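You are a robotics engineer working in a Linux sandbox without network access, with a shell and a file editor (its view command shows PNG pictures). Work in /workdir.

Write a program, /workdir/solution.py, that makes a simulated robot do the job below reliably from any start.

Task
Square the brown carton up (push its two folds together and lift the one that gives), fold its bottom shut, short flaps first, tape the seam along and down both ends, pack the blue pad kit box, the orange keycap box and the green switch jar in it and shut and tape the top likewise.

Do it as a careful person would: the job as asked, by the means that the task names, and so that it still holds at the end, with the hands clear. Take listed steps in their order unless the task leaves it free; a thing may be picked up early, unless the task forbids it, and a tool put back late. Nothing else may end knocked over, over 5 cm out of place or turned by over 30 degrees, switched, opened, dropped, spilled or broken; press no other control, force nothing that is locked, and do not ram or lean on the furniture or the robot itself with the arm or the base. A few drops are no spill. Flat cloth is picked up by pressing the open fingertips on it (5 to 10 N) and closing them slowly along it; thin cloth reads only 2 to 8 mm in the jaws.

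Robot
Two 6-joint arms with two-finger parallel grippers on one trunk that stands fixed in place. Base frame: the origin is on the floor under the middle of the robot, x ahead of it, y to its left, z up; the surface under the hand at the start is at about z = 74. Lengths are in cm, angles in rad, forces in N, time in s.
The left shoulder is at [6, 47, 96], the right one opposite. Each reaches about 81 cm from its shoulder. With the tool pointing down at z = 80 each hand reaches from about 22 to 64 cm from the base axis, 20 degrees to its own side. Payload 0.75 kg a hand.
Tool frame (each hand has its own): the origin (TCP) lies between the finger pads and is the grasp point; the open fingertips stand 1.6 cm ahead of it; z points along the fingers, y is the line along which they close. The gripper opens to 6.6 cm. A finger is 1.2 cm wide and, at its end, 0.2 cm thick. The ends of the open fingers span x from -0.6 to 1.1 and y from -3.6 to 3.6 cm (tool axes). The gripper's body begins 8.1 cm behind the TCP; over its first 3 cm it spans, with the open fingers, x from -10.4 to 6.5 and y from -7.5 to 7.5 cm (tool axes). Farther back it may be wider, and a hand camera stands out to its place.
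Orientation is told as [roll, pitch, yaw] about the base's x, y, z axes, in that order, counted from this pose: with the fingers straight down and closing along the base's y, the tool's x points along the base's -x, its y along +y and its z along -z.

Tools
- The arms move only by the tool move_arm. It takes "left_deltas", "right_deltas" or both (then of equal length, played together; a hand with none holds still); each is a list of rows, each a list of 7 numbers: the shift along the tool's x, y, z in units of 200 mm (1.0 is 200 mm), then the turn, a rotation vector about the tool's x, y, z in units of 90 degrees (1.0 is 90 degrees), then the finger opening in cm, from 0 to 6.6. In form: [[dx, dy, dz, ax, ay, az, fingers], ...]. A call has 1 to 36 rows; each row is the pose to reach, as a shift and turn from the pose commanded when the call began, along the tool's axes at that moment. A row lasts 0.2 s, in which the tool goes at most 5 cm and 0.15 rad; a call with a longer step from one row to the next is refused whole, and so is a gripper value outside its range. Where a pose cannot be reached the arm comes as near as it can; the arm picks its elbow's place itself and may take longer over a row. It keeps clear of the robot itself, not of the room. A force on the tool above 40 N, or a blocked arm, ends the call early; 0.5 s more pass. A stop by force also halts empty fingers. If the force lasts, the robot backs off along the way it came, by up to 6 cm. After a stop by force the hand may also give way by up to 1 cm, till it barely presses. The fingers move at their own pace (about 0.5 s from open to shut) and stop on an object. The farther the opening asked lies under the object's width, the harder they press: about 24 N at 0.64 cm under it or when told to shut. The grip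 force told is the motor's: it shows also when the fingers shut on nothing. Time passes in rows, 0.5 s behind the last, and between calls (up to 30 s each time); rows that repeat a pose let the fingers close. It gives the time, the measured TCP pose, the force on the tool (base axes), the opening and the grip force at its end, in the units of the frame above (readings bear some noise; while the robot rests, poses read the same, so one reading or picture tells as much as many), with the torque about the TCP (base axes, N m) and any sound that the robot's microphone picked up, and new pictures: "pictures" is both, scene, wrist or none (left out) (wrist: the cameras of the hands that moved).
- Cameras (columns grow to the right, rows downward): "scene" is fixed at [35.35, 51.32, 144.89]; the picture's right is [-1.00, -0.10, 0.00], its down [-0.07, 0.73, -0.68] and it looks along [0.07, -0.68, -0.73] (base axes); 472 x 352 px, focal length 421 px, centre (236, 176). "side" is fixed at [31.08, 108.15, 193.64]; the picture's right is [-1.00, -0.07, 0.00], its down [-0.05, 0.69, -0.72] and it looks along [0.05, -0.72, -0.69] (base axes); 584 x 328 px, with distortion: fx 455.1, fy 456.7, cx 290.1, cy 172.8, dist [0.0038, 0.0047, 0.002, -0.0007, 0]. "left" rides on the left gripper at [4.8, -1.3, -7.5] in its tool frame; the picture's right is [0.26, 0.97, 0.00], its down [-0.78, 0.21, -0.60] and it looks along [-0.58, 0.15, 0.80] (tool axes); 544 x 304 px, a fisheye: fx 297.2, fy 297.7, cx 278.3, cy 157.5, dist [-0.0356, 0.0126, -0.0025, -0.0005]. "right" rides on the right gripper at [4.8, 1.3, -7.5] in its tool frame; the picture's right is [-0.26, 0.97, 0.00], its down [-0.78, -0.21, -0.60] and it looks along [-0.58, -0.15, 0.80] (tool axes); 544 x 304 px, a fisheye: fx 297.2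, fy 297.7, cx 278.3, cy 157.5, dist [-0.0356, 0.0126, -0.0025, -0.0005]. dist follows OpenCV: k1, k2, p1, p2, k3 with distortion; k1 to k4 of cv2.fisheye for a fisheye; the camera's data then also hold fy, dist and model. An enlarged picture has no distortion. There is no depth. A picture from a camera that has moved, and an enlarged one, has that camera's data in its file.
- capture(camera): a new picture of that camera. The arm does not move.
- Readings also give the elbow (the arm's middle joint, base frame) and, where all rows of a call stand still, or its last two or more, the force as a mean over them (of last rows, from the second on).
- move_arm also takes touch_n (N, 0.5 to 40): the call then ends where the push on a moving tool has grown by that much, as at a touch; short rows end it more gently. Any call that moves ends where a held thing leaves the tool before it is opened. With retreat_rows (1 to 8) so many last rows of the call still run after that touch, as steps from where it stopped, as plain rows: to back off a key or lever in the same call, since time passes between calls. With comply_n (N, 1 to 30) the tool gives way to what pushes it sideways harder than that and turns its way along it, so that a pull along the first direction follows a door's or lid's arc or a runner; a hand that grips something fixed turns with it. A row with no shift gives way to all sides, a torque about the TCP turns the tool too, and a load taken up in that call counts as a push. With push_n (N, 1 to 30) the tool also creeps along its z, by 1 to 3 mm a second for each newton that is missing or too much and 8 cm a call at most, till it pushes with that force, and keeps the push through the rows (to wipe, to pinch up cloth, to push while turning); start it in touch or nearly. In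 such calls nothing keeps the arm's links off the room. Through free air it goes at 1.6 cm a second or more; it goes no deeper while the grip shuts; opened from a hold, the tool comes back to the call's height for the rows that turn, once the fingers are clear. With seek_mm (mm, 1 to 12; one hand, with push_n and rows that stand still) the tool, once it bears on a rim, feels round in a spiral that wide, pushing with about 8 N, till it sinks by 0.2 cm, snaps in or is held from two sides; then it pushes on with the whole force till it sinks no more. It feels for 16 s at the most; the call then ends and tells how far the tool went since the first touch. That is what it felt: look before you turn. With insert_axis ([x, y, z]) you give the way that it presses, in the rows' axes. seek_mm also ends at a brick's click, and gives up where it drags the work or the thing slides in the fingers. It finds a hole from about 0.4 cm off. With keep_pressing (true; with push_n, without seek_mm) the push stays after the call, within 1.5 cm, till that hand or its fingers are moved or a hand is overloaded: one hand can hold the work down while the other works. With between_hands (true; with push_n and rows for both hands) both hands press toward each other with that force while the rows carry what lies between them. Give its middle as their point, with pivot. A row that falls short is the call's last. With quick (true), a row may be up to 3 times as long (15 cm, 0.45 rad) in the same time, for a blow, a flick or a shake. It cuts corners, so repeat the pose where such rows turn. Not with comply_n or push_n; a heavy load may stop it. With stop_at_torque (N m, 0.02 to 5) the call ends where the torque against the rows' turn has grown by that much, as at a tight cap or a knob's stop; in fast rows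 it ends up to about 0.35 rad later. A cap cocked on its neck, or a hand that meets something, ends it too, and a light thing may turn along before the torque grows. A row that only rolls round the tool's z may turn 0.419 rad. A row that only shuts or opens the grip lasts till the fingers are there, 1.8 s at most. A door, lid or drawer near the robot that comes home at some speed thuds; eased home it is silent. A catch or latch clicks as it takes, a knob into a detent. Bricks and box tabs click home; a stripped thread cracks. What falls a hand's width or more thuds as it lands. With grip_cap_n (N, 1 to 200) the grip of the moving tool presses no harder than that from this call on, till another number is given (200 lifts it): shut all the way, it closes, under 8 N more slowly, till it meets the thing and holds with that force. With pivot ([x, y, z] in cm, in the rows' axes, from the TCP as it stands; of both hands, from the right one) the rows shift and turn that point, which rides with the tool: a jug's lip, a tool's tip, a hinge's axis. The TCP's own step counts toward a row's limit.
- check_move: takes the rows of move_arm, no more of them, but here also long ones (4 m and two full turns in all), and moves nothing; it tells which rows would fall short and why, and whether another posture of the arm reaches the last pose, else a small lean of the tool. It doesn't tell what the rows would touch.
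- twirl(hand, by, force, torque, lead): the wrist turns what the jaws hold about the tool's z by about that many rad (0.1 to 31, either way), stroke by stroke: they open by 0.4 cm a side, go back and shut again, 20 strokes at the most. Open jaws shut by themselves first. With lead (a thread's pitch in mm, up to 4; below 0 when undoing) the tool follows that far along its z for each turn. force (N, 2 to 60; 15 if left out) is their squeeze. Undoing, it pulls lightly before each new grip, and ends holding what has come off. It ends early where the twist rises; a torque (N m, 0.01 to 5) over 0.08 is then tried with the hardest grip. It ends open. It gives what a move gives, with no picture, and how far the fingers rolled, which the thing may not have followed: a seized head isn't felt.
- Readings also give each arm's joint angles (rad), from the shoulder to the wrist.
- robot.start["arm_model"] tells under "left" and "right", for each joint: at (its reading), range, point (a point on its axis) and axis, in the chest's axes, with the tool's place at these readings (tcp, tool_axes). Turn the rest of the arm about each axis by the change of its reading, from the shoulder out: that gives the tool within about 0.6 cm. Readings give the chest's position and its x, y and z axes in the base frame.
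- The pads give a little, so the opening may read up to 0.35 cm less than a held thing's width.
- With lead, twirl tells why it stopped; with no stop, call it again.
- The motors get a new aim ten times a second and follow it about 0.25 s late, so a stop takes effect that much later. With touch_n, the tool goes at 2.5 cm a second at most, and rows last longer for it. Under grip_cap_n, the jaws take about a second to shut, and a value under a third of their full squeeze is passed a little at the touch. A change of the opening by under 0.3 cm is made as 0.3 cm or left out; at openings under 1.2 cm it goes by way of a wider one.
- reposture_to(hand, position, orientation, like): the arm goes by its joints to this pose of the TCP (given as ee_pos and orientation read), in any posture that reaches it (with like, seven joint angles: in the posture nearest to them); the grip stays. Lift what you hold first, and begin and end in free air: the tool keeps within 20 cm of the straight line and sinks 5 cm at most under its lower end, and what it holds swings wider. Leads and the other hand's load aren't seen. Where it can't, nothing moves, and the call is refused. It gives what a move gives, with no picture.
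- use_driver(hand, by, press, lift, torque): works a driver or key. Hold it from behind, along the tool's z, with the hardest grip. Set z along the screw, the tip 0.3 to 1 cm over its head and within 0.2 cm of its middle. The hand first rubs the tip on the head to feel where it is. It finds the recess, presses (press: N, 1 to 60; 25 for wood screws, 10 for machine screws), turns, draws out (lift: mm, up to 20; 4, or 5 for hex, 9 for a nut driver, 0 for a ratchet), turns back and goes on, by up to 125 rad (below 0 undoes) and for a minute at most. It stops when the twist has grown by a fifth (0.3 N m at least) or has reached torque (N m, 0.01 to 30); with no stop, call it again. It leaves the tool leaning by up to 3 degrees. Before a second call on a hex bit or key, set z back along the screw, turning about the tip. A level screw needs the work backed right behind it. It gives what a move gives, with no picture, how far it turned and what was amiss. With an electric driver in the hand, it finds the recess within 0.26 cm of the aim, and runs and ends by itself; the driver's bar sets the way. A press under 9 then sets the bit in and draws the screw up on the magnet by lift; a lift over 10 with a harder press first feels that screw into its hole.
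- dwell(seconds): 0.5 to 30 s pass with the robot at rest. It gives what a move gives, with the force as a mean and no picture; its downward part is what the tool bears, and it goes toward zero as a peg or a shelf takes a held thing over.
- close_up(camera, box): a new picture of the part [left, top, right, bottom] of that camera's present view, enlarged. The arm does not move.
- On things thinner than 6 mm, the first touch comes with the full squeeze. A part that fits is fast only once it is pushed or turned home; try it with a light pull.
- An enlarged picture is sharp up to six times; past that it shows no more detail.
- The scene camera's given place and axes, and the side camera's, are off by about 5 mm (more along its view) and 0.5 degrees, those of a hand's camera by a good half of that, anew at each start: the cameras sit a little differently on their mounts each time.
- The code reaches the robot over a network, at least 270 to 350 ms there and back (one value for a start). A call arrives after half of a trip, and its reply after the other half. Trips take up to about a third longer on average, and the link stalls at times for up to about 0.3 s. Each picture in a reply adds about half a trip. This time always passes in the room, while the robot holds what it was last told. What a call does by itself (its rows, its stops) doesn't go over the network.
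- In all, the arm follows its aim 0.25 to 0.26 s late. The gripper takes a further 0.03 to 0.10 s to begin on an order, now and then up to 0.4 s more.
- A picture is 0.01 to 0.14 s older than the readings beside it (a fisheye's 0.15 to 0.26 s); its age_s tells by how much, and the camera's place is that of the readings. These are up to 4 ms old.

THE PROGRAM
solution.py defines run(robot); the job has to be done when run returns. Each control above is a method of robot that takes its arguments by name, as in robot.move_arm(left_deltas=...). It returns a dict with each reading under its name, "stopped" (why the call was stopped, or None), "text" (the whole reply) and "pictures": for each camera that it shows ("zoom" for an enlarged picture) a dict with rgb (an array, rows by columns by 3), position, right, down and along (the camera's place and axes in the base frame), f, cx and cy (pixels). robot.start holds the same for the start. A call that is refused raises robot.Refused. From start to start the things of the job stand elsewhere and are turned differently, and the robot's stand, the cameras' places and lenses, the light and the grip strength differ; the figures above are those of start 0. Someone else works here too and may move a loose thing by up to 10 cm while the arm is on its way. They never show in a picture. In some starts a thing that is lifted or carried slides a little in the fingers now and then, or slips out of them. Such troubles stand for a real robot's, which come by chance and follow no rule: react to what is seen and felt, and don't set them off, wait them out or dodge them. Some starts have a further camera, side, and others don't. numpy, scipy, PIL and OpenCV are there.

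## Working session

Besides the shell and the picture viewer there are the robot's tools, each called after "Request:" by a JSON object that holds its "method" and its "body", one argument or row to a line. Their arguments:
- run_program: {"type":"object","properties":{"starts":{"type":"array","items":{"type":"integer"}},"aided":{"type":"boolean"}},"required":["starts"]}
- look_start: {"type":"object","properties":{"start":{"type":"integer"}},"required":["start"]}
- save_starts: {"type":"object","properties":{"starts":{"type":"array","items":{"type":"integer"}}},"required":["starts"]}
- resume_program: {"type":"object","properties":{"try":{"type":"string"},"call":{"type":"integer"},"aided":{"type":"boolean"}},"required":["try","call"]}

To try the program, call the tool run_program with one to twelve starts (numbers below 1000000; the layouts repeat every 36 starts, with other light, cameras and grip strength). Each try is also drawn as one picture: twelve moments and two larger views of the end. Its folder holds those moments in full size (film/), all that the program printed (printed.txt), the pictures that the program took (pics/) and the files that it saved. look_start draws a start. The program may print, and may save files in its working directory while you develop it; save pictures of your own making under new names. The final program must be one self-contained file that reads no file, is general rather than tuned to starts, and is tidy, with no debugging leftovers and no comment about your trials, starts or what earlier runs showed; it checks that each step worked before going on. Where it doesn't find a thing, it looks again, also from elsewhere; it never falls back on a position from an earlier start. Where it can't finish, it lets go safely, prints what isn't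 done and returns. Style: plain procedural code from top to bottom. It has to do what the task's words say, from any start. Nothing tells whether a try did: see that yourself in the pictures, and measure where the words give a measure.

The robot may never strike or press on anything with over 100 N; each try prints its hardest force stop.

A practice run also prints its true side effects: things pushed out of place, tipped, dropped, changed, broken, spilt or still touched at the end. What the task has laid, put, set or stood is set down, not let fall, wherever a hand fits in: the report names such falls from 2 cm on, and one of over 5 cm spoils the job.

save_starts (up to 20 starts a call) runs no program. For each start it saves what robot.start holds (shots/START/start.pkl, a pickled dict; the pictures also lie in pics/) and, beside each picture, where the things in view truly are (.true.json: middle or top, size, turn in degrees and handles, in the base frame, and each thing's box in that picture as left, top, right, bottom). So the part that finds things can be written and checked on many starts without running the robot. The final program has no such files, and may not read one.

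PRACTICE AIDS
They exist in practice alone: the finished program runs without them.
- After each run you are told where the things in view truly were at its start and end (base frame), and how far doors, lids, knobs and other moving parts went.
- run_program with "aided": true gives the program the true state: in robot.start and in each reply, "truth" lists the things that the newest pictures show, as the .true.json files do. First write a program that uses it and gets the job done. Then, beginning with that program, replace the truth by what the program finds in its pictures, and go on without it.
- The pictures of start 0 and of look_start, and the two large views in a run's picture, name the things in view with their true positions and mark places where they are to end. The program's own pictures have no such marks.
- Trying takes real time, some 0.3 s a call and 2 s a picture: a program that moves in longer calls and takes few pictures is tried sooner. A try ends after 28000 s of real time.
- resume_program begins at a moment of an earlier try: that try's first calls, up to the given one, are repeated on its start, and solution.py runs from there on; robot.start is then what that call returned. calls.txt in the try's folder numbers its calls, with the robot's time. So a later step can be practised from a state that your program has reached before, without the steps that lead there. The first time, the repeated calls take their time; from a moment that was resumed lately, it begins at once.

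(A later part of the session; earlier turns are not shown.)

```bash
cd /workdir; sed -n 1,520p src/c_job.py
```

```text
# ---------------------------------------------------------------- looking round

PACK_PITCH = 16
PACK_LEANS = [(PACK_PITCH, 0)]
ANY_LEANS = [(pitch, tilt) for tilt in (0, 8, -8, 14, -14) for pitch in (0, 10, -10, 20, -20, 30, -30, 40, -40)]
GUN_STOP = 36.0
FLIP_ROLL = {'left': 10, 'right': 35}
UPRIGHT, SPREAD, CREASED, SHUT = np.array([(0, 0, 0, 0), (0, 0, -30, -30), (90, 90, 50, 50), (90, 90, 90, 90)])


def work_place(end):
    """Where the carton stands while that end is shut: its middle, its seam's direction and the height of its top."""
    x = max(35, min(S['edge'] + 7.5, 36), S['edge'] + 5.5)
    if end == 'bottom':
        return vec(x, -6 + 0.5 * (x - 35), TABLE), way(-14 - 1.7 * (x - 35)), TABLE + FLAP + WALL + BOARD
    return vec(x, -2.5, TABLE), way(-14 - 0.8 * (x - 35)), TABLE + WALL + 2 * BOARD + 0.1


def look_at(c, height):
    """Both hands' cameras look down at a place from either side."""
    eyes = {h: vec(np.clip(c[0] - 20, 14, 24), SIDE[h] * max(SIDE[h] * c[1] + 19, 8), TABLE + 39.5 + 0.8 * height) for h in HANDS}
    go_clear(**{h: look_pose(h, eyes[h], at(c, TABLE + height)) for h in HANDS})
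    return look('left', 'right', 'scene')


def find_tube(c, u=None):
    """The lying carton: its front wall's middle, its direction and the angle at its left fold; and the views of it."""
    for shift in vec((0, -5, 0), (5, -9, 0), (-3, 2, 0)):
        views = look_at(c + shift, 3)
        yaws, search = (range(-130, -49, 8), 22) if u is None else (heading(u) + np.arange(-16, 17, 8), 8)
        x, share, errors = see_tube(views, c, yaws, search)
        told_tube(x, share)  #dev
        if share > 0.5:
            learn(views, errors)
            break
        u = None
    need(share > 0.3, 'the lying carton is not found')
    return at(x, TABLE), way(x[2]), x[3], views


def find_standing(c, f, top, *states):
    """The standing carton, its flaps being about as in one of these states: its place, direction and flap angles; and the views of it."""
    for shift, search, spins in ((0, 6, [0]), (3, 12, [0]), (-3, 16, [0, 45, 90, -45])):
        views = look_at(c + shift * f, top - TABLE - 5)
        fits = [see_standing(views, c, turn(UP, spin) @ f, flaps, 0 if top > TABLE + WALL + FLAP else 90, search) for flaps in states for spin in spins]
        x, share, errors = best_fit(views, standing, BROWN, fits)
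        told_standing(x, share)  #dev
        if share > 0.45:
            learn(views, errors)
            S['carton'] = x
            return at(x, TABLE), way(x[2]), x[4:8], list(map(corrected, views, errors))
    raise Failed('the carton does not stand as it should')


def find_item(name, views=()):
    """Looks for a thing in these views, then where it last lay, then all over the table."""
    seen = next(filter(None, (spot_item(view, name) for view in views)), None)
    last = [S['items'][name][0]] if name in S['items'] else []
    for p in last + [vec(x, y, TABLE) for x, y in ((38, 18), (54, 16), (42, 34), (54, 0), (32, 6))]:
        if not seen:
            go_clear(left=look_pose('left', vec(np.clip(p[0] - 16, 18, 36), max(p[1], 10) + 8, TABLE + 36), p))
            seen = spot_item(*look('left'), name)
    need(seen, f'the {name} is not found')
    told_item(name, seen)  #dev
    S['items'][name] = seen


def find_gun(views=()):
    """Looks for the tape gun in these views, then where it last lay, then all over the table's right side."""
    seen = next(filter(None, map(spot_gun, views)), None)
    last = [S['lies'][0]] if 'lies' in S else []
    for p in last + [vec(x, y, TABLE) for x, y in ((44, -52), (56, -44), (40, -34), (50, -64))]:
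        if not seen:
            go_clear(right=look_pose('right', vec(max(p[0] - 16, 20), p[1] + 3, TABLE + 36), p))
            seen = spot_gun(*look('right'))
    need(seen, 'the tape gun is not found')
    told_gun(seen)  #dev
    S['lies'] = seen
    return seen


def survey():
    """Finds the carton, the things to pack, the tape gun and the free part of the table."""
    c, u, angle, views = find_tube(vec(41, -9, TABLE))
    views = views[:2]
    for eyes in ({'left': ((21, 27, 120), (42, 10)), 'right': ((24, -40, 118), (46, -46))},
                 {'left': ((24, 36, 120), (44, 28)), 'right': ((22, -18, 118), (33, -18))}):
        go_clear(**{h: look_pose(h, vec(*eye), at(target, TABLE)) for h, (eye, target) in eyes.items()})
        views += look(*HANDS)
    for name in ITEMS:
        find_item(name, views[2::2])
    S['home'] = find_gun(views[3:4])
    bare = bare_table(views)
    S['edge'] = table_edge(bare)
    log('edge', S['edge'], EDGES[int(os.getcwd().split('start')[-1]) % 36])  #dev
    S['free'] = bare | (clearance([item_outline(*item) for item in S['items'].values()] + [outline(c, u, -11, 26, -13, 13)]) < 3.5)
    S['free'][:int(2 * S['edge'])] = 0
    return c, u


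# ---------------------------------------------------------------- the three things to pack

def hover(tcp, r, height):
    """Above a grasp, and so far back that the hand's camera keeps the thing in view."""
    return tcp + height / r[2, 2] * r[:, 2] + 0.35 * (height - 3.4) * unit(at(r[:, 0], 0)), r


def off_carton(tcp, r):
    """Whether the hand, coming down to this pose, passes the spread flaps of the carton that is being packed."""
    place, f, _ = work_place('top')
    hull = tcp + HAND_HULL @ r.T - place
    return np.all((hull @ np.cross(UP, f) > 14) | (abs(hull @ f) > 14.5))


def item_grasps(p, along, size, leans):
    """The poses of the left hand that take the thing across its width, the most natural first."""
    length, width, height = size
    natural = heading(shoulder('left') - p)
    ways = [heading(along), heading(along) + 180] if length > width else natural + np.arange(0, 360, 30)
    for pitch, tilt in leans:
        for az in sorted(ways, key=lambda a: abs(wrap(a - natural))):
            r = turn(way(az), tilt) @ axes(-UP - tan(pitch) * way(az), way(az))
            depth, ahead = (2.3, 1.3) if length > width else (1.8, 0.2)
            tcp = tip(at(p, TABLE + max(height - depth, 0.7)) - ahead * pitch / PACK_PITCH * way(az), r)[0]
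            if reachable('left', tcp, r) and reachable('left', tcp + 8 * UP, r):
                yield tcp, r


def packable(p, along, size):
    return any(off_carton(*grasp) for grasp in item_grasps(p, along, size, PACK_LEANS))


def holding(name):
    return -0.7 < opening('left') - S['items'][name][2][1] < 0.4


def take_item(name, leans):
    """Looks again and again on the way down, grips the thing and lifts it; gives the grasp, or None if it has to be tried anew."""
    p, along, size = S['items'][name]
    grasps = sorted(item_grasps(p, along, size, leans), key=lambda grasp: 'carton' in S and not off_carton(*grasp))
    if not grasps:
        return None
    tcp, r = grasps[0]
    go_clear(left=within_reach('left', at(hover(tcp, r, 8)[0], 99), r))
    for height, slack in ((8, 3), (3.4, 1.3)):
        move(left=within_reach('left', *hover(tcp, r, height)))
        settle(['left'])
        seen = see_item(*look('left'), name, [p], [heading(along)], [size], 3)
        told_item(name, seen)  #dev
        if not seen or np.linalg.norm(seen[0] - p) > slack:
            move(left=within_reach('left', *hover(tcp, r, 10)))
            return None
        m = turn(UP, wrap(heading(seen[1]) - heading(along), 180) * (size[0] > size[1]))
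        tcp, r, p, along = seen[0] + m @ (tcp - p), m @ r, seen[0], m @ along
        S['items'][name] = (p, along, size)
    move(left=[hover(tcp, r, 3.2), (tcp, r)], step=1.2)
    if held_up('left') < 1:
        fingers(0, ['left'], grip_cap_n=12)
        move(left=(tcp + 1.5 * UP, r), step=1)
    st('took ' + name[:4], ['left'])  #dev
    if holding(name):
        return tcp, r
    move(left=(tcp + 0.3 * UP, r) if opening('left') < 6 else (None, None))
    fingers(OPEN, ['left'], grip_cap_n=200)
    return None


def outline(c, u, a0, a1, b0, b1):
    n = np.cross(UP, u)
    return np.array([(c + a * u + b * n)[:2] for a, b in ((a0, b0), (a1, b0), (a1, b1), (a0, b1))])


def item_outline(p, along, size, more=0.0):
    a, b = size[0] / 2, size[1] / 2 + more
    return outline(p, along, -a, a, -b, b)


def clearance(shapes, free=1):
    """A map, two cells to the cm, of the distance from these outlines (below zero inside them) and from what is not free."""
    free = np.ones((200, 300), np.uint8) * free
    for shape in shapes:
        cv2.fillConvexPoly(free, cv2.convexHull(np.round((shape + (0, 75))[:, ::-1] * 2).astype(np.int32)), 0)
    return (cv2.distanceTransform(free, cv2.DIST_L2, 5) - cv2.distanceTransform(1 - free, cv2.DIST_L2, 5)) / 2


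def least(field, shape):
    t = np.linspace(0, 1, 8)[:, None, None]
    cells = np.round((shape * t + np.roll(shape, 1, 0) * (1 - t) + (0, 75)).reshape(-1, 2) * 2).astype(int)
    return field[np.clip(cells[:, 0], 0, 199), np.clip(cells[:, 1], 0, 299)].min()


def work_room(c, u, goal):
    """The outlines that the carton and the hands will sweep."""
    right = way(-90)
    zones = [np.vstack([outline(c, u, -11.5, 26.5, -13, 13), outline(goal, right, -11.5, 26.5, -13, 13)]),
             outline(goal, right, -17, 26, -13.5, 13.5), outline(goal, right, -26.5, 0, -6.5, 0.5)]
    for place, f, _ in map(work_place, ('bottom', 'top')):
        zones += [outline(place, f, -15, 19, -10, 10), outline(place, f, -3.5, 3.5, 0, 23)]
    return zones + [outline(place, f, -17, 17, 0, 17.5)]


def better_spots(name, zones, carton):
    """Free spots, the best first, for a thing that lies in these zones or cannot be packed from where it is; none if it may stay."""
    needed, (p, along, size) = clearance(zones), S['items'][name]
    now = least(needed, item_outline(p, along, size)) if packable(p, along, size) else -99
    taken = clearance([item_outline(*item, 0.5) for other, item in S['items'].items() if other != name] + [carton], S['free'])
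    spots = []
    for q in [vec(x, y, TABLE) for x in range(24, 60) for y in range(8, 44) if now < -0.5]:
        for direction in map(way, (0, 45, 90, 135) if size[0] > size[1] else [0]):
            room = least(taken, item_outline(q, direction, size, 1.0))
            free = least(needed, item_outline(q, direction, size)) if room > 1 else now
            if free > now + 1:
                far = max(np.linalg.norm((q - shoulder('left'))[:2]) - 53, 0)
                spots.append((min(free, 2) + 0.5 * min(room, 2.5) - 0.3 * far - 0.02 * np.linalg.norm(q - p), q, direction))
    return [spot[1:] for spot in sorted(spots, key=lambda spot: -spot[0])]


def placings(item, grasp, spots):
    """The poses within reach that set the held thing down on one of these spots, so that it can be packed from there."""
    (p, along, size), (tcp, r) = item, grasp
    for spot, direction in spots:
        if packable(spot, direction, size):
            turns = [turn(UP, heading(direction) - heading(along) + k) for k in range(0, 360, 180 if size[0] > size[1] else 30)]
            for end, m in sorted(((spot + m @ (tcp - p), m @ r) for m in turns), key=lambda e: abs(joints('left', *e)[5])):
                if reachable('left', end, m) and reachable('left', end + 6 * UP, m) and ('carton' not in S or off_carton(end, m)):
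                    yield end, m


def set_aside(name, spots):
    """Carries a thing to one of these spots, or back if the way is blocked, and looks where it lies."""
    if not any(packable(*spot, S['items'][name][2]) for spot in spots):
        return log('no spot', name[:4], S['items'][name][0]) if spots else None  #dev
        #final return
    grasp = take_item(name, ANY_LEANS)
    if grasp:
        (p, along, size), (tcp, r) = S['items'][name], grasp
        goals = next(placings(S['items'][name], grasp, spots), grasp), grasp
        log('aside', name[:4], p[:2], goals[0][0][:2])  #dev
        move(left=(tcp + 6 * UP, r), step=2)
        for end, m in goals:
            if holding(name) and not (travel(left=(end + 6 * UP, m)) or move(left=(end + 2.5 * UP, m), step=2)):
                break
        if holding(name):
            settle(['left'])
            move(left=(end - 0.2 * UP, m), step=1)
        end, m = pose('left')
        S['items'][name] = (at(end + m @ r.T @ (p - tcp), TABLE), way(heading(m @ r.T @ along)), size)
        fingers(OPEN, ['left'], grip_cap_n=200)
        move(left=within_reach('left', end + 10 * UP, m))
    find_item(name)


def clear_room(zones, carton):
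    for name in list(ITEMS) * 4:
        set_aside(name, better_spots(name, zones, carton))


def put_in(name, grasp, c, f):
    """Lowers the thing across the carton onto its floor, the hand leaning so that it clears the walls."""
    l, (tcp, r) = np.cross(UP, f), grasp
    width = S['items'][name][2][1]
    end = {'blue pad kit box': -1, 'orange keycap box': 1}.get(name, 0)
    inside = r.T @ (S['items'][name][0] - tcp)
    m = turn(l, -17 * end) @ axes(-UP - tan(PACK_PITCH) * l, l)
    foot = at(c, TABLE + 2 * BOARD) + (end * (4 + width / 2) * f + width / 2 * sin(17) * UP if end else -2 * l - BOARD * UP)

    def carry(height, inward=3.0):
        return within_reach('left', foot + height * UP - end * inward * f - m @ inside, m)

    move(left=[(tcp + 8 * UP, r), within_reach('left', at(tcp, 98), r)])
    if holding(name):
        travel(left=carry(20))
    if holding(name):
        move(left=carry(16), step=1.5)
        settle(['left'])
        move(left=[carry(10), carry(3), carry(1.2), carry(1.2, 0)], step=1.2)
        st('in', ['left']); DEV.get('zoom') and (told_in(c, f), zoom('in', c + 9 * UP, 16), shot('in', 'left'))  #dev
        move(left=carry(-0.2, 0), step=0.6)
        st('down', ['left']); DEV.get('zoom') and told_in(c, f)  #dev
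        fingers(min(OPEN, width + 1.2), ['left'], grip_cap_n=200)
        DEV.get('zoom') and (told_in(c, f), zoom('open', c + 9 * UP, 16))  #dev
        move(left=[shifted('left', 3 * UP - 1.2 * end * f), carry(10, 2), carry(19, 2)], step=2)
    fingers(OPEN, ['left'], grip_cap_n=200)


def pack(c, f, top):
    """Packs the things one by one, each until it shows inside the carton; gives the carton's place and flap angles."""
    c, f, flaps, views = find_standing(c, f, top, SPREAD)
    for name in ITEMS:
        for _ in range(6):
            find_item(name)
            set_aside(name, better_spots(name, [outline(c, f, -17, 17, -17, 16)], outline(c, f, -12, 12, -12, 12)))
            grasp = take_item(name, PACK_LEANS)
            if grasp:
                put_in(name, grasp, c, f)
                c, f, flaps, views = find_standing(c, f, top, SPREAD)
                told_packed(c, f)  #dev
                if shows_inside(views, c, f, name):
                    del S['items'][name]
                    break
        need(name not in S['items'], f'the {name} is not packed')
        mark('packed')  #dev
    return c, f, flaps


# ---------------------------------------------------------------- squaring the carton

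def squaring_place(gun, nose):
    """Where the flat carton has to lie so that the right hand, leaning at its fold, keeps off the tape gun."""
    roll, handle = (gun + turn(UP, heading(nose)) @ p for p in (GUN_ROLL, vec(-10, -0.75, 0)))
    x = max(np.clip(roll[0] - 5.5, 37, 39), S['edge'] + 9)
    return vec(x, max(-9, roll[1] + (38 if roll[0] > 40 else 46), min(handle[1] + 42, -2)), TABLE)


def finger_on(hand, p, spot):
    """The pose that has the shut fingers' end at p, leaning as far as it takes to reach spot."""
    out = at(spot - shoulder(hand), 0)
    lean = np.clip(3 * (np.linalg.norm(out) - 50) + 0.75 * (spot[2] - TABLE), 0, 24)
    return tip(p, axes(tan(lean) * unit(out) - UP, SIDE[hand] * np.cross(out, UP)), 0)


def drag(c, u, goal, yaw, spots, top, above, press):
    """Presses the fingertips on these spots of the carton and slides it to goal, turning it by yaw."""
    def spot(hand, t, z):
        return at(c + t * (goal - c) + turn(UP, heading(u) + t * yaw) @ spots[hand], z)

    def touch(hand, t, z):
        return finger_on(hand, spot(hand, t, z), max((spot(hand, k, top) for k in (0, 1)), key=lambda p: np.linalg.norm(p - shoulder(hand))))

    travel(**{h: (*within_reach(h, *touch(h, 0, top + above)[:2]), 0) for h in spots})
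    settle(spots)
    move(**{h: touch(h, 0, top + 1.6) for h in spots}, step=0.8)
    bear_down(spots, press)
    st('press', spots)  #dev
    z = {h: (S['aim'][h][0] + S['aim'][h][1] @ vec(0.4, 0, 1.6))[2] for h in spots}
    move(**{h: [touch(h, t, z[h]) for t in (0.25, 0.5, 0.75, 1)] for h in spots}, step=1)
    st('dragged', spots)  #dev
    move(**{h: shifted(h, np.clip(at(S['aim'][h][0] - pose(h)[0], 0), -1, 1)) for h in spots}, step=0.5)
    move(**{h: [(*pose(h), 0), within_reach(h, pose(h)[0] + 8 * UP, pose(h)[1])] for h in spots})


def drag_flat(c, u, goal, angle):
    """Slides the flat carton until it lies square before the robot at goal; or, out of the left hand's reach, half way there."""
    spots, yaw = {'left': vec(-7, -8, 0), 'right': vec(20, -5, 0)}, wrap(-90 - heading(u))
    spot = c + turn(UP, heading(u)) @ spots['left']
    if not reachable('left', *finger_on('left', spot, spot)[:2], 0.03):
        spots, yaw, goal = {'right': vec(7.5, 0, 0) - 3 * turn(UP, -heading(u)) @ unit(c - goal)}, 0, c + 8 * unit(goal - c)
    drag(c, u, goal, yaw, spots, TABLE + 2 * BOARD, 6.3 + WIDTH * sin(angle), 0.35)
    return goal, turn(UP, yaw) @ u


def fold_stop(c, u, push, height, lean=32, g=0.0):
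    """The left hand's pose with its fingertips at the left fold."""
    n = np.cross(UP, u)
    r = axes(tan(lean) * u - UP, -n)
    return tip(c - 3 * n + (push - LENGTH / 2) * u + (height + g * sin(lean)) * UP, r, g, np.sign(r[2, 1]) * g / 2)


def right_fold(c, u, angle, push, press):
    return c - 3 * np.cross(UP, u) + (LENGTH / 2 + (WIDTH - press) * cos(angle) - push) * u + (BOARD + (WIDTH - press) * sin(angle)) * UP


def pop_open(c, u, fork, prop):
    """Pushes the two folds together and lifts the right one. Each hand's lower finger is a foot that sets how high the other meets the fold."""
    r = axes(-tan(29) * u - UP, -np.cross(UP, u))
    lift = dict.fromkeys(HANDS, 0.0)

    def stop(push, height, lean=32):
        return fold_stop(c, u, push, height + lift['left'], lean, prop)

    def forked(p):
        return tip(p + lift['right'] * UP, r, fork, np.sign(r[2, 1]) * (fork / 2 + 0.2))

    def edge(out, height):
        return forked(right_fold(c, u, 0, -out, 0) + (height + fork / 2 + 0.2 - BOARD) * UP)

    def lever(*steps):
        """Gives the distance that is left between the hands."""
        move(left=[stop(min(p, 1.5), -0.2, np.clip(a - 10, 32, 43)) for a, p in steps], right=[forked(right_fold(c, u, a, p, a / 200)) for a, p in steps], step=0.7)
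        return gap(pose('left'), pose('right'))[0]

    travel(left=stop(-2, 7), right=edge(2, 7))
    settle()
    move(left=stop(-2, 1.6), right=edge(2, 1.6), step=0.8)
    bear_down(HANDS, 0.42)
    table = {h: pose(h)[0][2] for h in HANDS}
    lift.update(left=table['left'] - stop(0, 0)[0][2], right=table['right'] - edge(0, 0)[0][2])
    log('lift', np.round(list(lift.values()), 2).tolist(), fork, prop)  #dev
    low = dict.fromkeys(HANDS, 0.15)
    move(left=stop(-2, 0.8), right=edge(2, 0.8))
    for out in (1.9, 1.6, 1.2, 0.8, 0.3, -0.3):
        move(left=stop(-out, low['left']), right=edge(out, low['right']), step=0.5)
        for h in HANDS:
            hover = pose(h)[0][2] - table[h]
            low[h] += 0.15 if hover < 0.03 and out > 0.5 else min(0.14 - hover, 0)
    log('hover', [round(pose(h)[0][2] - table[h], 2) for h in HANDS], 'span', round(gap(pose('left'), pose('right'))[0], 2))  #dev
    move(left=[stop(p, low['left'] - 0.1) for p in (0.7, 1.1, 1.4, 1.7)], step=0.3,
         right=[edge(-0.9, low['right']), edge(-1.3, 1.7), edge(-1.9, 1.7), edge(-2.5, 1.7)])
    given = lever((14, 2.2)) - lever((22, 1.7), (35, 1.0))
    log('given', round(given, 2)); st('35'); note('35')  #dev
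    if given > 0.6:
        lever((50, 0.5), (65, 0.3), (80, 0.3), (90, 0.2), (75, 0), (60, 0), (45, -0.3), (32, -1))
    else:
        lever((22, 1.2), (8, 1.0), (3, 0))
    move(left=shifted('left', -2 * u + 2 * UP), right=shifted('right', 3 * u + UP), step=0.8)


def bend_square(c, u, angle):
    """With the left fold stopped, the right hand goes astride the raised fold and bends the walls so far past square that they stay square."""
    r = axes(-tan(35) * u - UP, -np.cross(UP, u))

    def astride(deg, push=0.0, press=0.0):
        g, back = np.interp(deg, (55, 90), (3.2, 4.5)), 3.35 - 2.2 * max(tan(deg - 90), 0)
        return tip(right_fold(c, u, deg, push, press) - back * u + BOARD * UP, r, g, np.sign(r[2, 1]) * g / 2)

    def clear(deg, push, rise=0.6):
        p, _, g = astride(deg, push)
        return p + rise * UP, r, g

    travel(left=fold_stop(c, u, -2, 7), right=clear(angle, -4, 5))
    settle()
    move(left=fold_stop(c, u, -2, 1.6), right=clear(angle, -4, 1), step=0.8)
    bear_down(['left'], 0.42)
    lift = pose('left')[0][2] - fold_stop(c, u, 0, 0)[0][2]
    steps = np.linspace(angle, 90, 7)
    move(left=fold_stop(c, u, -0.4, lift + 0.1), right=clear(angle, -0.6, 0.8), step=0.7)
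    stopped = move(left=[fold_stop(c, u, 0.3, lift - 0.15, np.clip(a - 10, 32, 43)) for a in steps], right=[clear(a, 0.3) for a in steps], step=0.7)
    st('90', ['right']); note('90')  #dev
    if stopped or not bear_down(['right'], 0.5, 2.5):
        move(right=[clear(a, -1) for a in (80, 65, 50, 35)], step=1)
        move(left=shifted('left', -2 * u + 2 * UP), right=shifted('right', 4 * u + UP), step=1)
        return
    press = astride(90)[0][2] - S['aim']['right'][0][2]
    log('press', round(press, 2))  #dev
    move(right=astride(95, 0, press), step=0.7)
    move(left=[fold_stop(c, u, -6, 3, 43), fold_stop(c, u, -16, 18, 43)])
    for a in range(100, 137, 6):
        move(right=astride(a, 0, press - 0.4 * (a > 115)), step=0.8)
    st('136', ['right']); note('136')  #dev
    wait(4)
    for a in range(130, 89, -8):
        move(right=astride(a, 0, press - 0.8), step=0.6)
    for by in (u + 1.5 * UP, 2 * u + 3.5 * UP):
        move(right=shifted('right', by), step=0.8)


def square(c, u, goal):
    """Makes a square tube of the flat carton; gives its place, direction and angle."""
    feet = [(1.3, 0), (1.55, 0), (1.05, 0), (1.3, 0.35), (1.8, 0), (0.8, 0.35), (1.3, 0)]
    for _ in range(20):
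        c, u, angle, _ = find_tube(c, u)
        mark('tube')  #dev
        if 80 < angle < 104:
            return c, u, angle
        astray = max(np.linalg.norm(c - goal), abs(heading(u) + 90) / 2.5)
        if astray > (1.6 if angle < 9 else 5.5) and angle < 50:
            c, u = drag_flat(c, u, goal, angle)
        elif angle >= 9:
            bend_square(c, u, angle)
        elif feet:
            pop_open(c, u, *feet.pop(0))
    raise Failed('the carton is not squared up')


def stand_up(c, u, angle):
    """Takes the lying tube by its upper wall and stands it bottom up on the work place."""
    w = np.cross(UP, u)
    r = axes(w, u)
    middle = c + 7.5 * cos(angle) * u + (BOARD + 7.5 * sin(angle)) * UP
    edge = c + 15 * cos(angle) * u + (BOARD * 1.5 + 15 * sin(angle)) * UP - (WALL / 2 + FLAP) * w
    travel(right=(*within_reach('right', at(c, 101) - 5 * w + 12 * u, axes(-UP, u - w)), OPEN))

    def enter(depth, rise=0.0):
        poses = [(edge + depth * w + (rise - max(depth, 0) / 2 * tan(dip)) * UP, turn(-u, dip) @ r) for dip in range(0, 27, 2)]
        return next((p for p in poses if reachable('right', *p)), poses[-1])

    if move(right=[enter(-3.5, 6), enter(-3.5, 0.8)] + [enter(d) for d in (-1, 2, 5, 7, 8.6)], step=1.5):
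        return move(right=[enter(-3.5, 0.8), enter(-3.5, 8)], step=1.5)
    fingers(0, ['right'])
    st('pinch', ['right'])  #dev
    place, f, _ = work_place('bottom')
    via, yaw = vec(37, -11, TABLE), wrap(heading(-f) - heading(u))

    def carry(p, height, pitch, spin=0.0):
        m = turn(UP, spin) @ turn(-u, pitch)
        return at(p, TABLE + height) + m @ (edge + 8.6 * w - middle), m @ r

    path = [carry(middle + t * (via - middle), h, a) for t, h, a in ((0, 9.9, 0), (0.4, 13.9, 15), (0.8, 15.9, 35), (1, 16.4, 55), (1, 16.2, 75), (1, 15.4, 90))]
    path += [carry(via, 15.4, 90, t * yaw) for t in (0.33, 0.66, 1)] + [carry(place, 15.4, 90, yaw)]
    for _ in range(3):
        if move(right=path, step=2) and opening('right') > 0.1:
            path = [shifted('right', vec(2, 0, 1))] + path[np.argmin([gap(p, pose('right'))[1] for p in path]):]
        else:
            break
    move(right=carry(place, WALL / 2 + FLAP - 0.3, 90, yaw), step=0.7)
    fingers(3, ['right'])
    move(right=shifted('right', 13 * UP))


def shift_carton(c, f, top, goal, g):
    """Takes the open carton by its right long flap and wall and sets it down where it should stand."""
    def grip(p, f, rise):
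        return at(p, top + FLAP - BOARD - 7.5 + rise) - (WIDTH + BOARD) / 2 * np.cross(UP, f), axes(-UP, -f)

    travel(right=(*within_reach('right', *grip(c, f, 12)), OPEN))
    settle(['right'])
    move(right=[within_reach('right', *grip(c, f, 8)), grip(c, f, 0)], step=1.5)
    fingers(0, ['right'])
    move(right=[grip(c, f, 1.2), grip(goal, g, 1.2), grip(goal, g, -0.2)], step=1)
    fingers(4, ['right'])
    move(right=within_reach('right', *grip(goal, g, 13)))


# ---------------------------------------------------------------- flaps

def flap_pose(hand, c, f, top, long, angle, radius, g, lean, back, rise=0.0):
    """The hand's pose that has its outer fingertip on a flap, leaning outward and toward the shoulder; and the flap's own way."""
    inward = -SIDE[hand] * np.cross(UP, f) if long else SIDE[hand] * f
```

```bash
cd /workdir; sed -n 521,1025p src/c_job.py; cat src/d_main.py src/t_x.py
```

```text
    x = -f if long else SIDE[hand] * np.cross(UP, f)
    hinge = at(c, top - BOARD * (1 if long else 2)) - (WIDTH if long else LENGTH) / 2 * inward
    along, out = sin(angle) * inward + cos(angle) * UP, sin(angle) * UP - cos(angle) * inward
    for more in range(0, 21, 2):
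        r = axes(tan(lean) * inward - tan(back + more) * x - UP, x)
        p = tip(hinge + radius * along + BOARD * out + rise * UP, r, abs(g), -np.sign(r[:, 1] @ inward) * g / 2)
        if stretch(hand, *p[:2]) < REACH:
            break
    return p, along


def both(step):
    return step if isinstance(step, dict) else dict.fromkeys(HANDS, step)


def flap_moves(place, steps, step=1.0):
    return move(**{h: [flap_pose(h, *place, *both(s)[h])[0] for s in steps] for h in both(steps[0])}, step=step)


def flap_approach(place, first):
    """Comes in along each flap, which lies a good twenty degrees inside of its first step, and from above."""
    paths = {}
    for h, s in both(first).items():
        (p, r, g), _ = flap_pose(h, *place, *s)
        along = flap_pose(h, *place, min(s[0] + 22, 0), *s[1:])[1]
        paths[h] = [(p + 3 * along + (1.5 + 2 * np.hypot(*along[:2]) + 1.5 * (s[2] < 0)) * UP, r, g), (p + 3 * along, r, g), (p, r, g)]
    travel(**{h: path[0] for h, path in paths.items()})
    move(**paths, step=1.5)
    settle()


def flap_push(place, steps):
    """Pushes flaps through these steps, making up for what each arm trails; tells whether they went freely."""
    trail = {h: np.zeros(3) for h in HANDS}
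    for step in map(both, steps):
        goals = {h: flap_pose(h, *place, *s) for h, s in step.items()}
        for _ in range(3):
            stopped = move(**{h: (p - trail[h], r, g) for h, ((p, r, g), _) in goals.items()}, step=0.7)
            flap_note(step, place) if DEV.get('flaps') else None  #dev
            if stopped or any(opening(h) > abs(s[2]) + 0.8 or held_up(h) > 3.5 for h, s in step.items()):
                log('  flap blocked'); flap_note(step, place); zoom('blocked', at(place[0], place[2] + 2), 17)  #dev
                return False
            behind = 0
            for h, ((p, _, _), along) in goals.items():
                miss = trail[h] + 0.8 * (pose(h)[0] - p)
                miss -= (miss @ along) * along * (step[h][0] < 100)
                miss *= min(1, 3 / max(np.linalg.norm(miss), 1e-6))
                behind = max(behind, np.linalg.norm(miss - trail[h]) * (step[h][0] < 60))
                trail[h] = miss
            if behind < 0.5:
                break
    return True


def flap_leave():
    move(**{h: (*pose(h), 4.5) for h in HANDS}, step=1.5)
    move(**{h: within_reach(h, at(pose(h)[0], 103), pose(h)[1]) for h in HANDS}, step=1.5)


SHORT_STEPS = [(-24, 5, 5, 8, 24), (5, 5, 4.4, 14, 24), (20, 5, 4.4, 17, 23), (36, 5, 4.4, 21, 20), (54, 5, 4.4, 26, 15),
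               (72, 5, 4.4, 29, 10), (90, 5, 4.4, 30, 7), (98, 4.8, 2.6, 27, 6), (108, 4.6, 0, 22, 6), (122, 4.5, 0, 15, 5),
               (133, 4.4, 0, 11, 5), (142, 4.3, 0, 7, 5), (149, 4.3, 0, 5, 5), (155, 4.3, 0, 4, 5)]
LONG_STEPS = [(-35, 5.2, 4.8, 28, 0), (-15, 5, 4.4, 28, 0), (5, 5.2, 4.2, 30, 0), (15, 5.2, 4.2, 32, 0), (25, 5.2, 4.2, 36, 0), (36, 5.2, 4.2, 40, 0),
              (48, 5.1, 4.2, 46, 0), (62, 5, 3.6, 51, 0), (78, 4.8, 2.6, 50, 0), (93, 4.8, 1.6, 46, 0)]
LONG_HOLD = (94, 4, 0, 42, 0)
LONG_RELEASE = [(70, 5, 1.6, 44, 0), (45, 5.2, 1.6, 42, 0), (30, 5.5, 1.6, 42, 0, 5)]


def fold_shorts(c, f, top, now, most):
    """Folds the short flaps in and creases them, bent past flat, so that they stay down."""
    place = (c, f, top, False)
    steps = [{h: max((t for t in SHORT_STEPS if t[0] <= min(s[0], most[h]))) for h in HANDS} for s in SHORT_STEPS if s[0] > min(min(now) - 35, 60)]
    flap_approach(place, {h: (min(s[0], angle - 24), *s[1:]) for (h, s), angle in zip(steps[0].items(), now)})
    if not flap_push(place, steps[1:] + steps[-1:]):
        return flap_leave()
    flap_moves(place, [(120, 4.3, 0, 14, 5), (90, 4.5, 0, 14, 8), (60, 5, 0, 14, 14), (60, 5, 0, 14, 26, 8)], 1.5)


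def long_start(now):
    return min(now, 0) - 22, 5.2, 4.8, 28, 0


def long_steps(now):
    """The steps that bring a long flap from this angle to flat."""
    return [s for s in LONG_STEPS if s[0] > now - 10]


def fold_longs(c, f, top, now):
    """Folds and creases both long flaps at once."""
    place = (c, f, top, True)
    flap_approach(place, dict(zip(HANDS, map(long_start, now))))
    if not flap_push(place, long_steps(min(*now, 0)) + LONG_STEPS[-1:]):
        return flap_leave()
    flap_moves(place, LONG_RELEASE, 1.5)


def fold_longs_in_turn(c, f, top, now):
    """The left hand, astride its long flap, keeps the near short flap down while the right folds the other; then it folds its own."""
    place, now = (c - 5 * f, f, top, True), np.minimum(now, 0)
    flap_approach(place, {'left': (now[0] - 22, 5.5, OPEN, 12, 5), 'right': long_start(now[1])})
    astride = (0, -1.4, 5.8, 10, 5)
    steps = [{'left': (-65, 2.3, OPEN, 12, 5)}, {'left': astride}] + [{'left': astride, 'right': s} for s in long_steps(now[1])[:-1] + [LONG_HOLD]]
    if not flap_push(place, steps):
        return flap_leave()
    flap_moves(place, [{'left': s} for s in ((-70, 2, OPEN, 12, 5), (-45, 5.5, OPEN, 15, 5), (-38, 5, 4.8, 28, 0))], 1.5)
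    if not flap_push(place, [{'left': s} for s in long_steps(-8) + LONG_STEPS[-1:]]):
        return flap_leave()
    flap_moves(place, LONG_RELEASE, 1.5)


def fold_last_long(c, f, top, now):
    """One hand presses its flap shut and so keeps the carton in place while the other folds the flap that still stands."""
    place, (hand, other) = (c, f, top, True), [HANDS[k] for k in np.argsort(now)]
    flap_approach(place, {hand: long_start(min(now)), other: long_steps(20)[0]})
    if not flap_push(place, [{other: s} for s in long_steps(40)[:-1] + [LONG_HOLD, (99, *LONG_HOLD[1:])]]):
        return flap_leave()
    if not flap_push(place, [{hand: s} for s in long_steps(min(*now, 0)) + LONG_STEPS[-1:]]):
        return flap_leave()
    flap_moves(place, LONG_RELEASE, 1.5)


def spread_longs(c, f, top):
    """Hooks the long flaps from inside and bends them outward to make room for the hand."""
    place = (c, f, top, True)
    flap_approach(place, (24, 5.2, -OPEN, 8, 8))
    flap_push(place, [(angle, 5.2, -OPEN, 8, 8) for angle in (0, -12, -24, -36, -50, -64)])
    note('spread')  #dev
    flap_moves(place, [(-45, 5.2, -OPEN, 8, 8), (-15, 5.5, -OPEN, 8, 8), (-15, 5.5, -OPEN, 8, 8, 8)], 1.5)


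# ---------------------------------------------------------------- taping

def gun_path(c, nose, pitch=0):
    """From the lying gun's handle up to where it hangs in the fingers, swung nose down against the hand; the hand lies back by pitch on the way."""
    tcp = at(c, TABLE + 2.9) + turn(UP, heading(nose)) @ GUN_GRIP
    options = sorted(((yaw, roll) for yaw in range(-10, 11, 2) for roll in range(-6, 7, 2)), key=np.linalg.norm)
    for back in range(pitch, -1, -5):
        for yaw, roll in options:
            r = turn(UP, yaw) @ turn(nose, roll) @ axes(-UP, nose)
            path = [(at(tcp + 5 * (a / 62) ** 2 * nose, TABLE + 20.85 * sin(a + 8)), turn(np.cross(nose, UP), back * a / (62 - back)) @ r)
                    for a in np.linspace(0, 62 - back, 5)]
            path.append((path[-1][0] + UP, path[-1][1]))
            q = np.array([joints('right', *p) for p in path + [(path[-1][0] + 12 * UP, path[-1][1]), (tcp + 9 * UP, r)]])
            if np.ptp(q[:, 5]) < 1.2 and np.abs(q[:, 5]).max() < HIGH[5] - 0.06 and q[:, 4].min() > 0.2:
                return path
    raise Failed('the tape gun is out of reach')


def gun_pose(c, f, top, a, h, lean, across=0.0):
    """The right hand's pose that has the roller a along the seam and h over it, the gun leaning toward the robot as nearly so as the arm reaches."""
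    l, (roller, gun) = np.cross(UP, f), S['gun']
    turns = [turn(l, -lean - more) @ np.column_stack([-UP, f, -l]) @ gun.T for more in sorted(range(-12, 13), key=abs)]
    poses = [(at(c, top + h) + a * f + across * l - r @ roller, r) for r in turns]
    return min(poses, key=lambda p: max(stretch('right', *p), REACH + 0.4))


def roller_at(c, f, top):
    """How far the roller is along the seam, and how high over it."""
    p, r = pose('right')
    return np.array([f, UP]) @ (p + r @ S['gun'][0] - at(c, top))


def holding_gun():
    return 1.6 < opening('right') < 2.8 and S['grip']['right'] == 0 and S['reply']['right_grasp_force'] > 3


def reach_for_gun(c, nose):
    """Comes down over the gun's handle, looking at it on the way; gives the path that lifts it, or None if it no longer lies there."""
    path = gun_path(c, nose)
    travel(right=(path[0][0] + 14 * UP, path[0][1], OPEN))
    for height in (10, 4):
        move(right=(path[0][0] + height * UP, path[0][1]))
        settle(['right'])
        seen = see_gun(*look('right'), [np.r_[c[:2], heading(nose)]], 3, True)
        told_gun(seen)  #dev
        if not seen or np.linalg.norm(seen[0] - c) > 2.8:
            return None
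        across = np.cross(UP, nose)
        shift = (seen[0] - c + GUN_GRIP[0] * (seen[1] - nose)) @ across * across
        c, path = c + shift, [(p + shift, r) for p, r in path]
    return path


def take_gun():
    """Lifts the gun in a loose grip, so that it swings nose down, and then holds it tight."""
    for _ in range(4):
        last = S['lies'][0]
        c, nose = find_gun()
        if np.linalg.norm(c - last) > 4:
            S['home'] = (S['home'][0] + (c - last) / 2, S['home'][1])
        path = reach_for_gun(c, nose)
        if path and not move(right=(*path[0], 5), step=1.5):
            fingers(0, ['right'], grip_cap_n=10)
            if holding_gun():
                move(right=path[1:], step=1.5)
            fingers(0 if holding_gun() else 5, ['right'], grip_cap_n=200)
            st('gun up', ['right'])  #dev
            if holding_gun():
                move(right=within_reach('right', *shifted('right', 6 * UP)[:2]))
                gun = axes(vec(cos(GUN_STOP), 0, -sin(GUN_STOP)), vec(sin(GUN_STOP), 0, cos(GUN_STOP))).T
                S['gun'] = (gun @ (GUN_ROLLER - GUN_GRIP + 0.5 * way(0)), gun)
                return
    raise Failed('the tape gun is not picked up')


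def lay_gun():
    """Lowers the gun, nearly level, onto its nose and lays down its handle, which turns in the fingers."""
    c, nose = S['lies'] = S['home']
    path = gun_path(c - 1.2 * nose, nose, 35)
    above = within_reach('right', at(path[-1][0], 102), path[-1][1])
    if travel(right=above) and holding_gun():
        reposture('right', *above)
    need(gap(pose('right'), above)[0] < 3 or not holding_gun(), 'the tape gun is not put back')
    for point in path[::-1]:
        gun_state('  lay') if DEV.get('gun') else None  #dev
        if holding_gun():
            move(right=point, step=1.5)
    fingers(5, ['right'])
    move(right=shifted('right', 9 * UP))


def return_gun():
    """Puts the gun back, anew if it has slipped and come to lie elsewhere."""
    for last in (False, False, True):
        if holding_gun():
            lay_gun()
        (c, nose), (home, direction) = find_gun(), S['home']
        log('   gun off home', (c - home)[:2], round(wrap(heading(nose) - heading(direction))))  #dev
        if last or (np.linalg.norm(c - home) < 3.5 and nose @ direction > cos(20)):
            return
        take_gun()


def sight_side(c, f, top):
    """The left camera sees the held gun and the carton from the side, until the roller is where it is thought to be. Tells whether it is."""
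    l = np.cross(UP, f)
    for ahead in (2, 4, 0, 6, 3):
        go_clear(left=look_pose('left', at(c, top + 14) + ahead * f + 32 * l, at(c, top + 3) + 10 * f))
        settle(['right'])
        (p, r), (roller, gun) = pose('right'), S['gun']
        view, known = onto_side(*look('left'), standing(S['carton']))
        (seen, seen_axes), share = see_from_side(view, p + r @ roller, r @ gun, f)
        told_held(f'side {known:.2f}', seen, seen_axes, share, c, f, top)  #dev
        if known > 0.4 and share > 0.5:
            S['gun'] = (r.T @ (seen - p), r.T @ seen_axes)
            roll((c, f, top), [(15, 1.5, 18)], 1)
            if np.linalg.norm(np.cross(seen - p - r @ roller, l)) < 1.2:
                return True
    return False


def sight_front(c, f, top, widest, bias=(0, 0)):
    """The left camera sees the held gun along the seam: that tells how far it is off the seam and tilted."""
    l, (p, r), (roller, gun) = np.cross(UP, f), pose('right'), S['gun']
    view = onto_seam(*look('left'), c, f, top)
    (seen, seen_axes), share = see_from_front(view, p + r @ roller, r @ gun, f, np.arange(-widest, widest + 1.0))
    told_held('front', seen, seen_axes, share, c, f, top)  #dev
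    r, tilt = S['aim']['right'][1], np.degrees(np.arcsin(seen_axes[2, 2])) - bias[1]
    S['gun'] = (roller + r.T @ l * ((seen - c) @ l - bias[0]), r.T @ turn(f, -tilt) @ r @ gun)


def hold_seam(c, f, top):
    """The left hand's open fingers press both long flaps shut near the robot."""
    r = axes(tan(25) * f - UP, -f)
    spot = at(c, top) + max(-6.5, (S['edge'] + 1.5 - c[0]) / f[0]) * f
    travel(left=tip(spot + 9 * UP, r, OPEN))
    settle(['left'])
    move(left=[tip(spot + 5 * UP, r, OPEN), tip(spot + UP, r, OPEN), tip(spot - 0.6 * UP, r, 4)], step=1)
    move(left=tip(spot - 1.5 * UP, r, 4), step=0.5)


def hold_beside(c, f, top):
    """The left hand makes way for the gun and, leaning in from the left, presses its shut fingers on the flap."""
    l = np.cross(UP, f)
    r, spot = axes(tan(10) * f - l - UP, -f), at(c, top) + 2 * f + 6 * l
    way_there = vec((-8, 2, 4), (0, 1, 3), (0, 0, 1), (0, 0.4, -1.1)) @ np.array([f, l, UP])
    move(left=[shifted('left', 3.5 * UP)] + [tip(spot + p, r, 0) for p in way_there], step=1.5)


def roll(place, steps, step):
    return move(right=[gun_pose(*place, *s) for s in steps], step=step, spin=0.05)


def rub_far_wall(place):
    """Rolls down and up the far wall, harder and to either side until the tape has been heard to run."""
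    start = S['rips']
    for a, across in ((8.7, 0.8), (8, 0.8), (7.6, -0.2), (7.2, 1.9)):
        roll(place, [(14.5, -1.5, 7, across)], 1)
        before = S['rips']  #dev
        roll(place, [(a, -1.5, 7, across)], 0.5)
        pressed = S['rips']  #dev
        roll(place, [(a, -5.8, 7, across)], 0.3)
        gun_note('wall', *place); down = S['rips']  #dev
        roll(place, [(a, -0.5, 7, across)], 0.3)
        log('     rips', a, across, pressed - before, down - pressed, S['rips'] - down)  #dev
        if S['rips'] - start > 2 or not holding_gun():
            break


def climb_corner(place):
    """Rolls over the far corner; tells whether the roller rests on top."""
    for a, h in ((9.9, 2.3), (9.0, 3.4), (8.0, 4.5)):
        roll(place, [(a + 0.1, h - 1.2, 12, 0.3), (a + 0.4, h, 12), (a, h - 0.4, 12), (a, -0.8, 12), (min(a, 8.5) - 0.3, -1.0, 10)], 0.25)
        gun_note('on', *place)  #dev
        if roller_at(*place)[0] < 11.5 and roller_at(*place)[1] > 0:
            return holding_gun()
    return False


def roll_along(place, end):
    """Rolls along the seam to this station; tells whether the roller got there on top."""
    roll(place, [(min(roller_at(*place)[0], 8.5) - 0.2, -1.0, 10), (end, -1.0, 10)], 0.5)
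    gun_note('along', *place)  #dev
    a, h = roller_at(*place)
    return holding_gun() and a < end + 3.5 and h > -0.3


def lay_strip(place, line):
    """With the flaps held shut: up the far wall and along the seam."""
    rub_far_wall(line)
    if holding_gun() and climb_corner(line):
        sight_front(*place, 4, (-0.2, -2))
        if roll_along(line, 2.5):
            hold_beside(*place)
            roll_along(line, -9)


def tape(c, f, top, across):
    """Brings the gun in from the right, sights it, lays one strip and takes it away again."""
    l = np.cross(UP, f)
    place = (c, f, top)
    p, r = gun_pose(*place, 15.5, 2.5, 18)
    outside = (at(p - 26 * l - 3 * f, 106), r)
    travel(right=outside)
    move(right=[(p - 14 * l, r), (p, r)])
    if holding_gun() and sight_side(*place):
        hold_seam(*place)
        for widest in (6, 3):
            settle(['right'])
            sight_front(*place, widest)
            roll(place, [(15, 1.5, 18)], 1)
        gun_note('hover', c, f, top); mark('hover')  #dev
        lay_strip(place, (c + across * l, f, top))
        move(left=[shifted('left', -4 * S['aim']['left'][1][:, 2]), shifted('left', 5 * l + 8 * UP)], step=1)
        mark('taped')  #dev
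    a, h = roller_at(*place)
    rise = 3 * f if a > 11.5 else max(6.5 - h, 0) * UP
    move(right=[shifted('right', rise), shifted('right', rise - 12 * l)], step=2)
    travel(right=outside)


def untaped(c, f, top, views):
    """Looks at both ends of the carton too, and names the stretches that lack tape."""
    l, x = np.cross(UP, f), np.r_[S['carton'][:4], SHUT, S['carton'][8]]
    go_clear(left=look_pose('left', at(c, top + 12) - 22 * f + 17 * l, at(c, top - 2) - 10 * f),
             right=look_pose('right', at(c, top + 13) + 19 * f - 19 * l, at(c, top - 2) + 10 * f))
    close = look(*HANDS)
    x, share, errors = fit(close, standing, BROWN, x, vec(0, 0, 0, 1, 0, 0, 0, 0, 0), 3)
    close = list(map(corrected, close, errors))
    marks = tape_marks(close, x)
    marks[1] = np.convolve(tape_marks(views[:2] + close, x)[1], (0.5, 0.5), 'valid')
    log('   marks', round(share, 2), ' | '.join(' '.join('%d' % (100 * v) for v in m) for m in marks))  #dev
    return [name for name, mark in zip(('far end', 'seam', 'near end'), marks) if mark.min() < 0.07]


def tape_end(end, c, f, top, flaps):
    """Lays a strip from either end, turning the carton round in between, and more as long as a stretch has not stuck; gives the carton's place."""
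    missing, states = ['seam'], [flaps]
    for across in (0, 0, 0.4, -0.4, 0, 0.4, -0.4):
        if 'near end' in missing and 'far end' not in missing:
            f = -f
        c, f = slide_in_place(end, c, f, states)
        mark('ready')  #dev
        rest('left')
        take_gun()
        tape(c, f, top, across)
        return_gun()
        c, f, flaps, views = find_standing(c, f, top, *([SHUT, CREASED] if 'seam' in missing else [SHUT]))
        shut = min(flaps[2:]) > 80
        missing, states = (untaped(c, f, top, views), [SHUT]) if shut else (['seam'], [flaps])
        note('closed', True, 14); log('missing', missing); mark('closed')  #dev
        if not missing:
            break
    need(shut, f'the {end} is not taped')
    S['flaws'] += [f"the {end}'s {name} is not wholly taped" for name in missing]
    return c, f


# ---------------------------------------------------------------- shutting an end, turning the carton over

def astray(c, f, goal, g):
    """By how many degrees the standing carton has to be turned, if it is not where it should be; else None."""
    yaw = wrap(heading(g) - heading(f))
    log('placed?', (c - goal)[:2], round(-yaw))  #dev
    return yaw if np.linalg.norm(c - goal) > 2 or abs(yaw) > 6 else None


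def slide_in_place(end, c, f, states):
    """Slides and turns the carton, its upper flaps folded, by two fingertips at opposite corners; gives where it then stands."""
    goal, g, top = work_place(end)
    for _ in range(7):
        yaw = astray(c, f, goal, g)
        if yaw is None:
            break
        steps = 1 + abs(yaw) // 66
        to = goal if steps == 1 else vec(max(goal[0], S['edge'] + 10), goal[1], TABLE)
        corner = max((vec(i, j, 0) for i in (-7.5, 7.5) for j in (-5, 5)), key=lambda p: (turn(UP, heading(f) + yaw / steps / 2) @ p)[1])
        need(np.linalg.norm(c - goal) < 14, 'the carton has got out of reach')
        drag(c, f, to, yaw / steps, {h: SIDE[h] * corner for h in HANDS}, top, 9, 0.6)
        c, f, *_ = find_standing(to, turn(UP, yaw / steps) @ f, top, *states)
    return c, f


def stand_ready(end, c, f, flaps):
    """Sees that the open carton stands on its work place."""
    goal, g, top = work_place(end)
    for _ in range(3):
        yaw = astray(c, f, goal, g)
        if yaw is None:
            break
        turned = turn(UP, np.clip(yaw, -40, 40)) @ f
        shift_carton(c, f, top, goal, turned)
        c, f, flaps, _ = find_standing(goal, turned, top, UPRIGHT)
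    return c, f, top, flaps


def erect(c, u, goal):
    """Squares the carton and stands it bottom up on its work place, anew if it has fallen over."""
    for last in (False, False, True):
        c, u, angle = square(c, u, goal)
        rest('left')
        stand_up(c, u, angle)
        mark('standing')  #dev
        try:
            return stand_ready('bottom', *find_standing(*work_place('bottom'), UPRIGHT)[:3])
        except Failed:
            need(not last, 'the carton is not stood up')
            u = None


def shut_end(end, c, f, top, flaps):
    """Folds the upper flaps, short ones first; gives the carton's place and flap angles."""
    packed = end == 'top'
    most, least_rest = ({'left': 133, 'right': 149}, vec(70, 80)) if packed else (both(155), vec(83, 83))
    for _ in range(3):
        fold_shorts(c, f, top, flaps[:2], most)
        c, f, flaps, _ = find_standing(c, f, top, np.r_[85, 85, flaps[2:]])
        mark('shorts')  #dev
        if all(flaps[:2] > least_rest):
            break
    need(min(flaps[:2]) > 65, f'the short {end} flaps are not folded')
    for _ in range(4):
        if max(flaps[2:]) > 36:
            fold_last_long(c, f, top, flaps[2:])
        elif packed or min(flaps[:2]) < 80:
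            fold_longs_in_turn(c, f, top, flaps[2:])
        else:
            fold_longs(c, f, top, flaps[2:])
        c, f, flaps, _ = find_standing(c, f, top, np.r_[np.minimum(flaps[:2], 89), 50, 50])
        mark('longs')  #dev
        if min(flaps[2:]) > 36:
            break
    need(min(flaps[2:]) > 33, f'the long {end} flaps are not folded')
    return c, f, top, flaps


def flip(c, f):
    """Takes the carton between the fingertips of both hands by its long walls and turns it over."""
    grip = FLAP + 2.8
    height = WALL + FLAP + BOARD - grip
    place, g, _ = work_place('top')
    place, g = vec(max(place[0] + 0.5, S['edge'] + 10), place[1] - 0.3, TABLE), turn(UP, 2) @ g
    via = vec(max(38, place[0]), -4, TABLE)

    def hands(p, z, f, out, roll):
        l = np.cross(UP, f)
        return {h: tip(at(p, TABLE + z) + SIDE[h] * (WIDTH / 2 + BOARD + out) * l, turn(l, roll + FLIP_ROLL[h]) @ axes(-SIDE[h] * l, -f), 4) for h in HANDS}

    def play(steps, step):
        path = [hands(*s) for s in steps]
        return move(**{h: [p[h] for p in path] for h in HANDS}, step=step, spin=0.09)

    travel(**hands(c, 22, f, 4, 0))
    play([(c, grip, f, 2.5, 0)], 2)
    settle()
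    play([(c, grip, f, -1.2, 0)], 0.5)
    st('squeeze'); note('squeeze')  #dev
    play([(c, grip + 2, f, -1.2, 0)] + [(via, 21, way(-12), -1.2, a) for a in range(0, 181, 30)] + [(place, height + 4, g, -1.2, 180)], 1.5)
    st('turned'); note('turned')  #dev
    bear_down(HANDS, 0.4, 4.5)
    st('down'); note('down')  #dev
    height = np.mean([pose(h)[0][2] for h in HANDS]) - TABLE
    play([(place, height, g, 2.5, 180), (place, 24, g, 4, 180)], 2)


def turn_over(c, f):
    """Turns the carton until its taped end no longer shows; gives its place and flap angles."""
    for _ in range(3):
        flip(*slide_in_place('bottom', c, f, [SHUT]))
        c, f, flaps, views = find_standing(*work_place('top'), UPRIGHT)
        log('   still taped?', np.median(tape_marks(views[:2], np.r_[S['carton'][:4], SHUT, 0])[1]))  #dev
        if np.median(tape_marks(views[:2], np.r_[S['carton'][:4], SHUT, 0])[1]) < 0.25:
            return c, f, flaps
        c, f, *_ = find_standing(c, f, work_place('bottom')[2], SHUT)
    raise Failed('the carton is not turned over')


# ---------------------------------------------------------------- the job

def job():
    c, u = survey()
    goal = squaring_place(*S['home'])
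    rest('right')
    clear_room(work_room(c, u, goal), outline(c, u, -11, 26, -13, 13))
    mark('cleared')  #dev
    c, f = tape_end('bottom', *shut_end('bottom', *erect(c, u, goal)))
    c, f, top, _ = stand_ready('top', *turn_over(c, f))
    mark('flipped')  #dev
    spread_longs(c, f, top)
    mark('spread')  #dev
    c, f, flaps = pack(c, f, top)
    tape_end('top', *shut_end('top', c, f, top, flaps))


def let_go():
    """Lays down what a hand still holds and takes both hands clear."""
    if 'gun' in S and holding_gun():
        return_gun()
    rest(*HANDS)


def run(robot):
    robot = start(robot)  #dev
    #final begin(robot)
    try:
        job()
    except (Failed, robot.Refused) as trouble:
        S['flaws'].append(f'{trouble}, and the steps after that are not done')
    except Exception:  #dev
        import traceback; log('CRASH', traceback.format_exc()[-900:])  #dev
    let_go()
    log('END', S['flaws'])  #dev
    print('Not done: ' + '; '.join(S['flaws']) if S['flaws'] else 'The carton is packed, shut and taped.')


def run(robot):
    robot, name = resume(robot)
    S.setdefault('lies', S['home']); DEV['gun'] = 1
    x = S['carton']; c, f = at(x, TABLE), way(x[2]); end = 'bottom' if x[8] < 45 else 'top'; top = work_place(end)[2]; l = np.cross(UP, f)
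    place = (c, f, top); p, r = gun_pose(*place, 15.5, 2.5, 18)
    if name == 'taped':
        a, h = roller_at(*place); rise = 3 * f if a > 11.5 else max(6.5 - h, 0) * UP
        move(right=[shifted('right', rise), shifted('right', rise - 12 * l)], step=2)
        travel(right=(at(p - 26 * l - 3 * f, 106), r))
        gun_state('outside')
        return_gun()
        gun_state('end')
    if name == 'closed':
        c, f = slide_in_place(end, c, -f, [SHUT])
        note('round', True, 20)
        if end == 'bottom': stand_ready('top', *turn_over(c, f))
```

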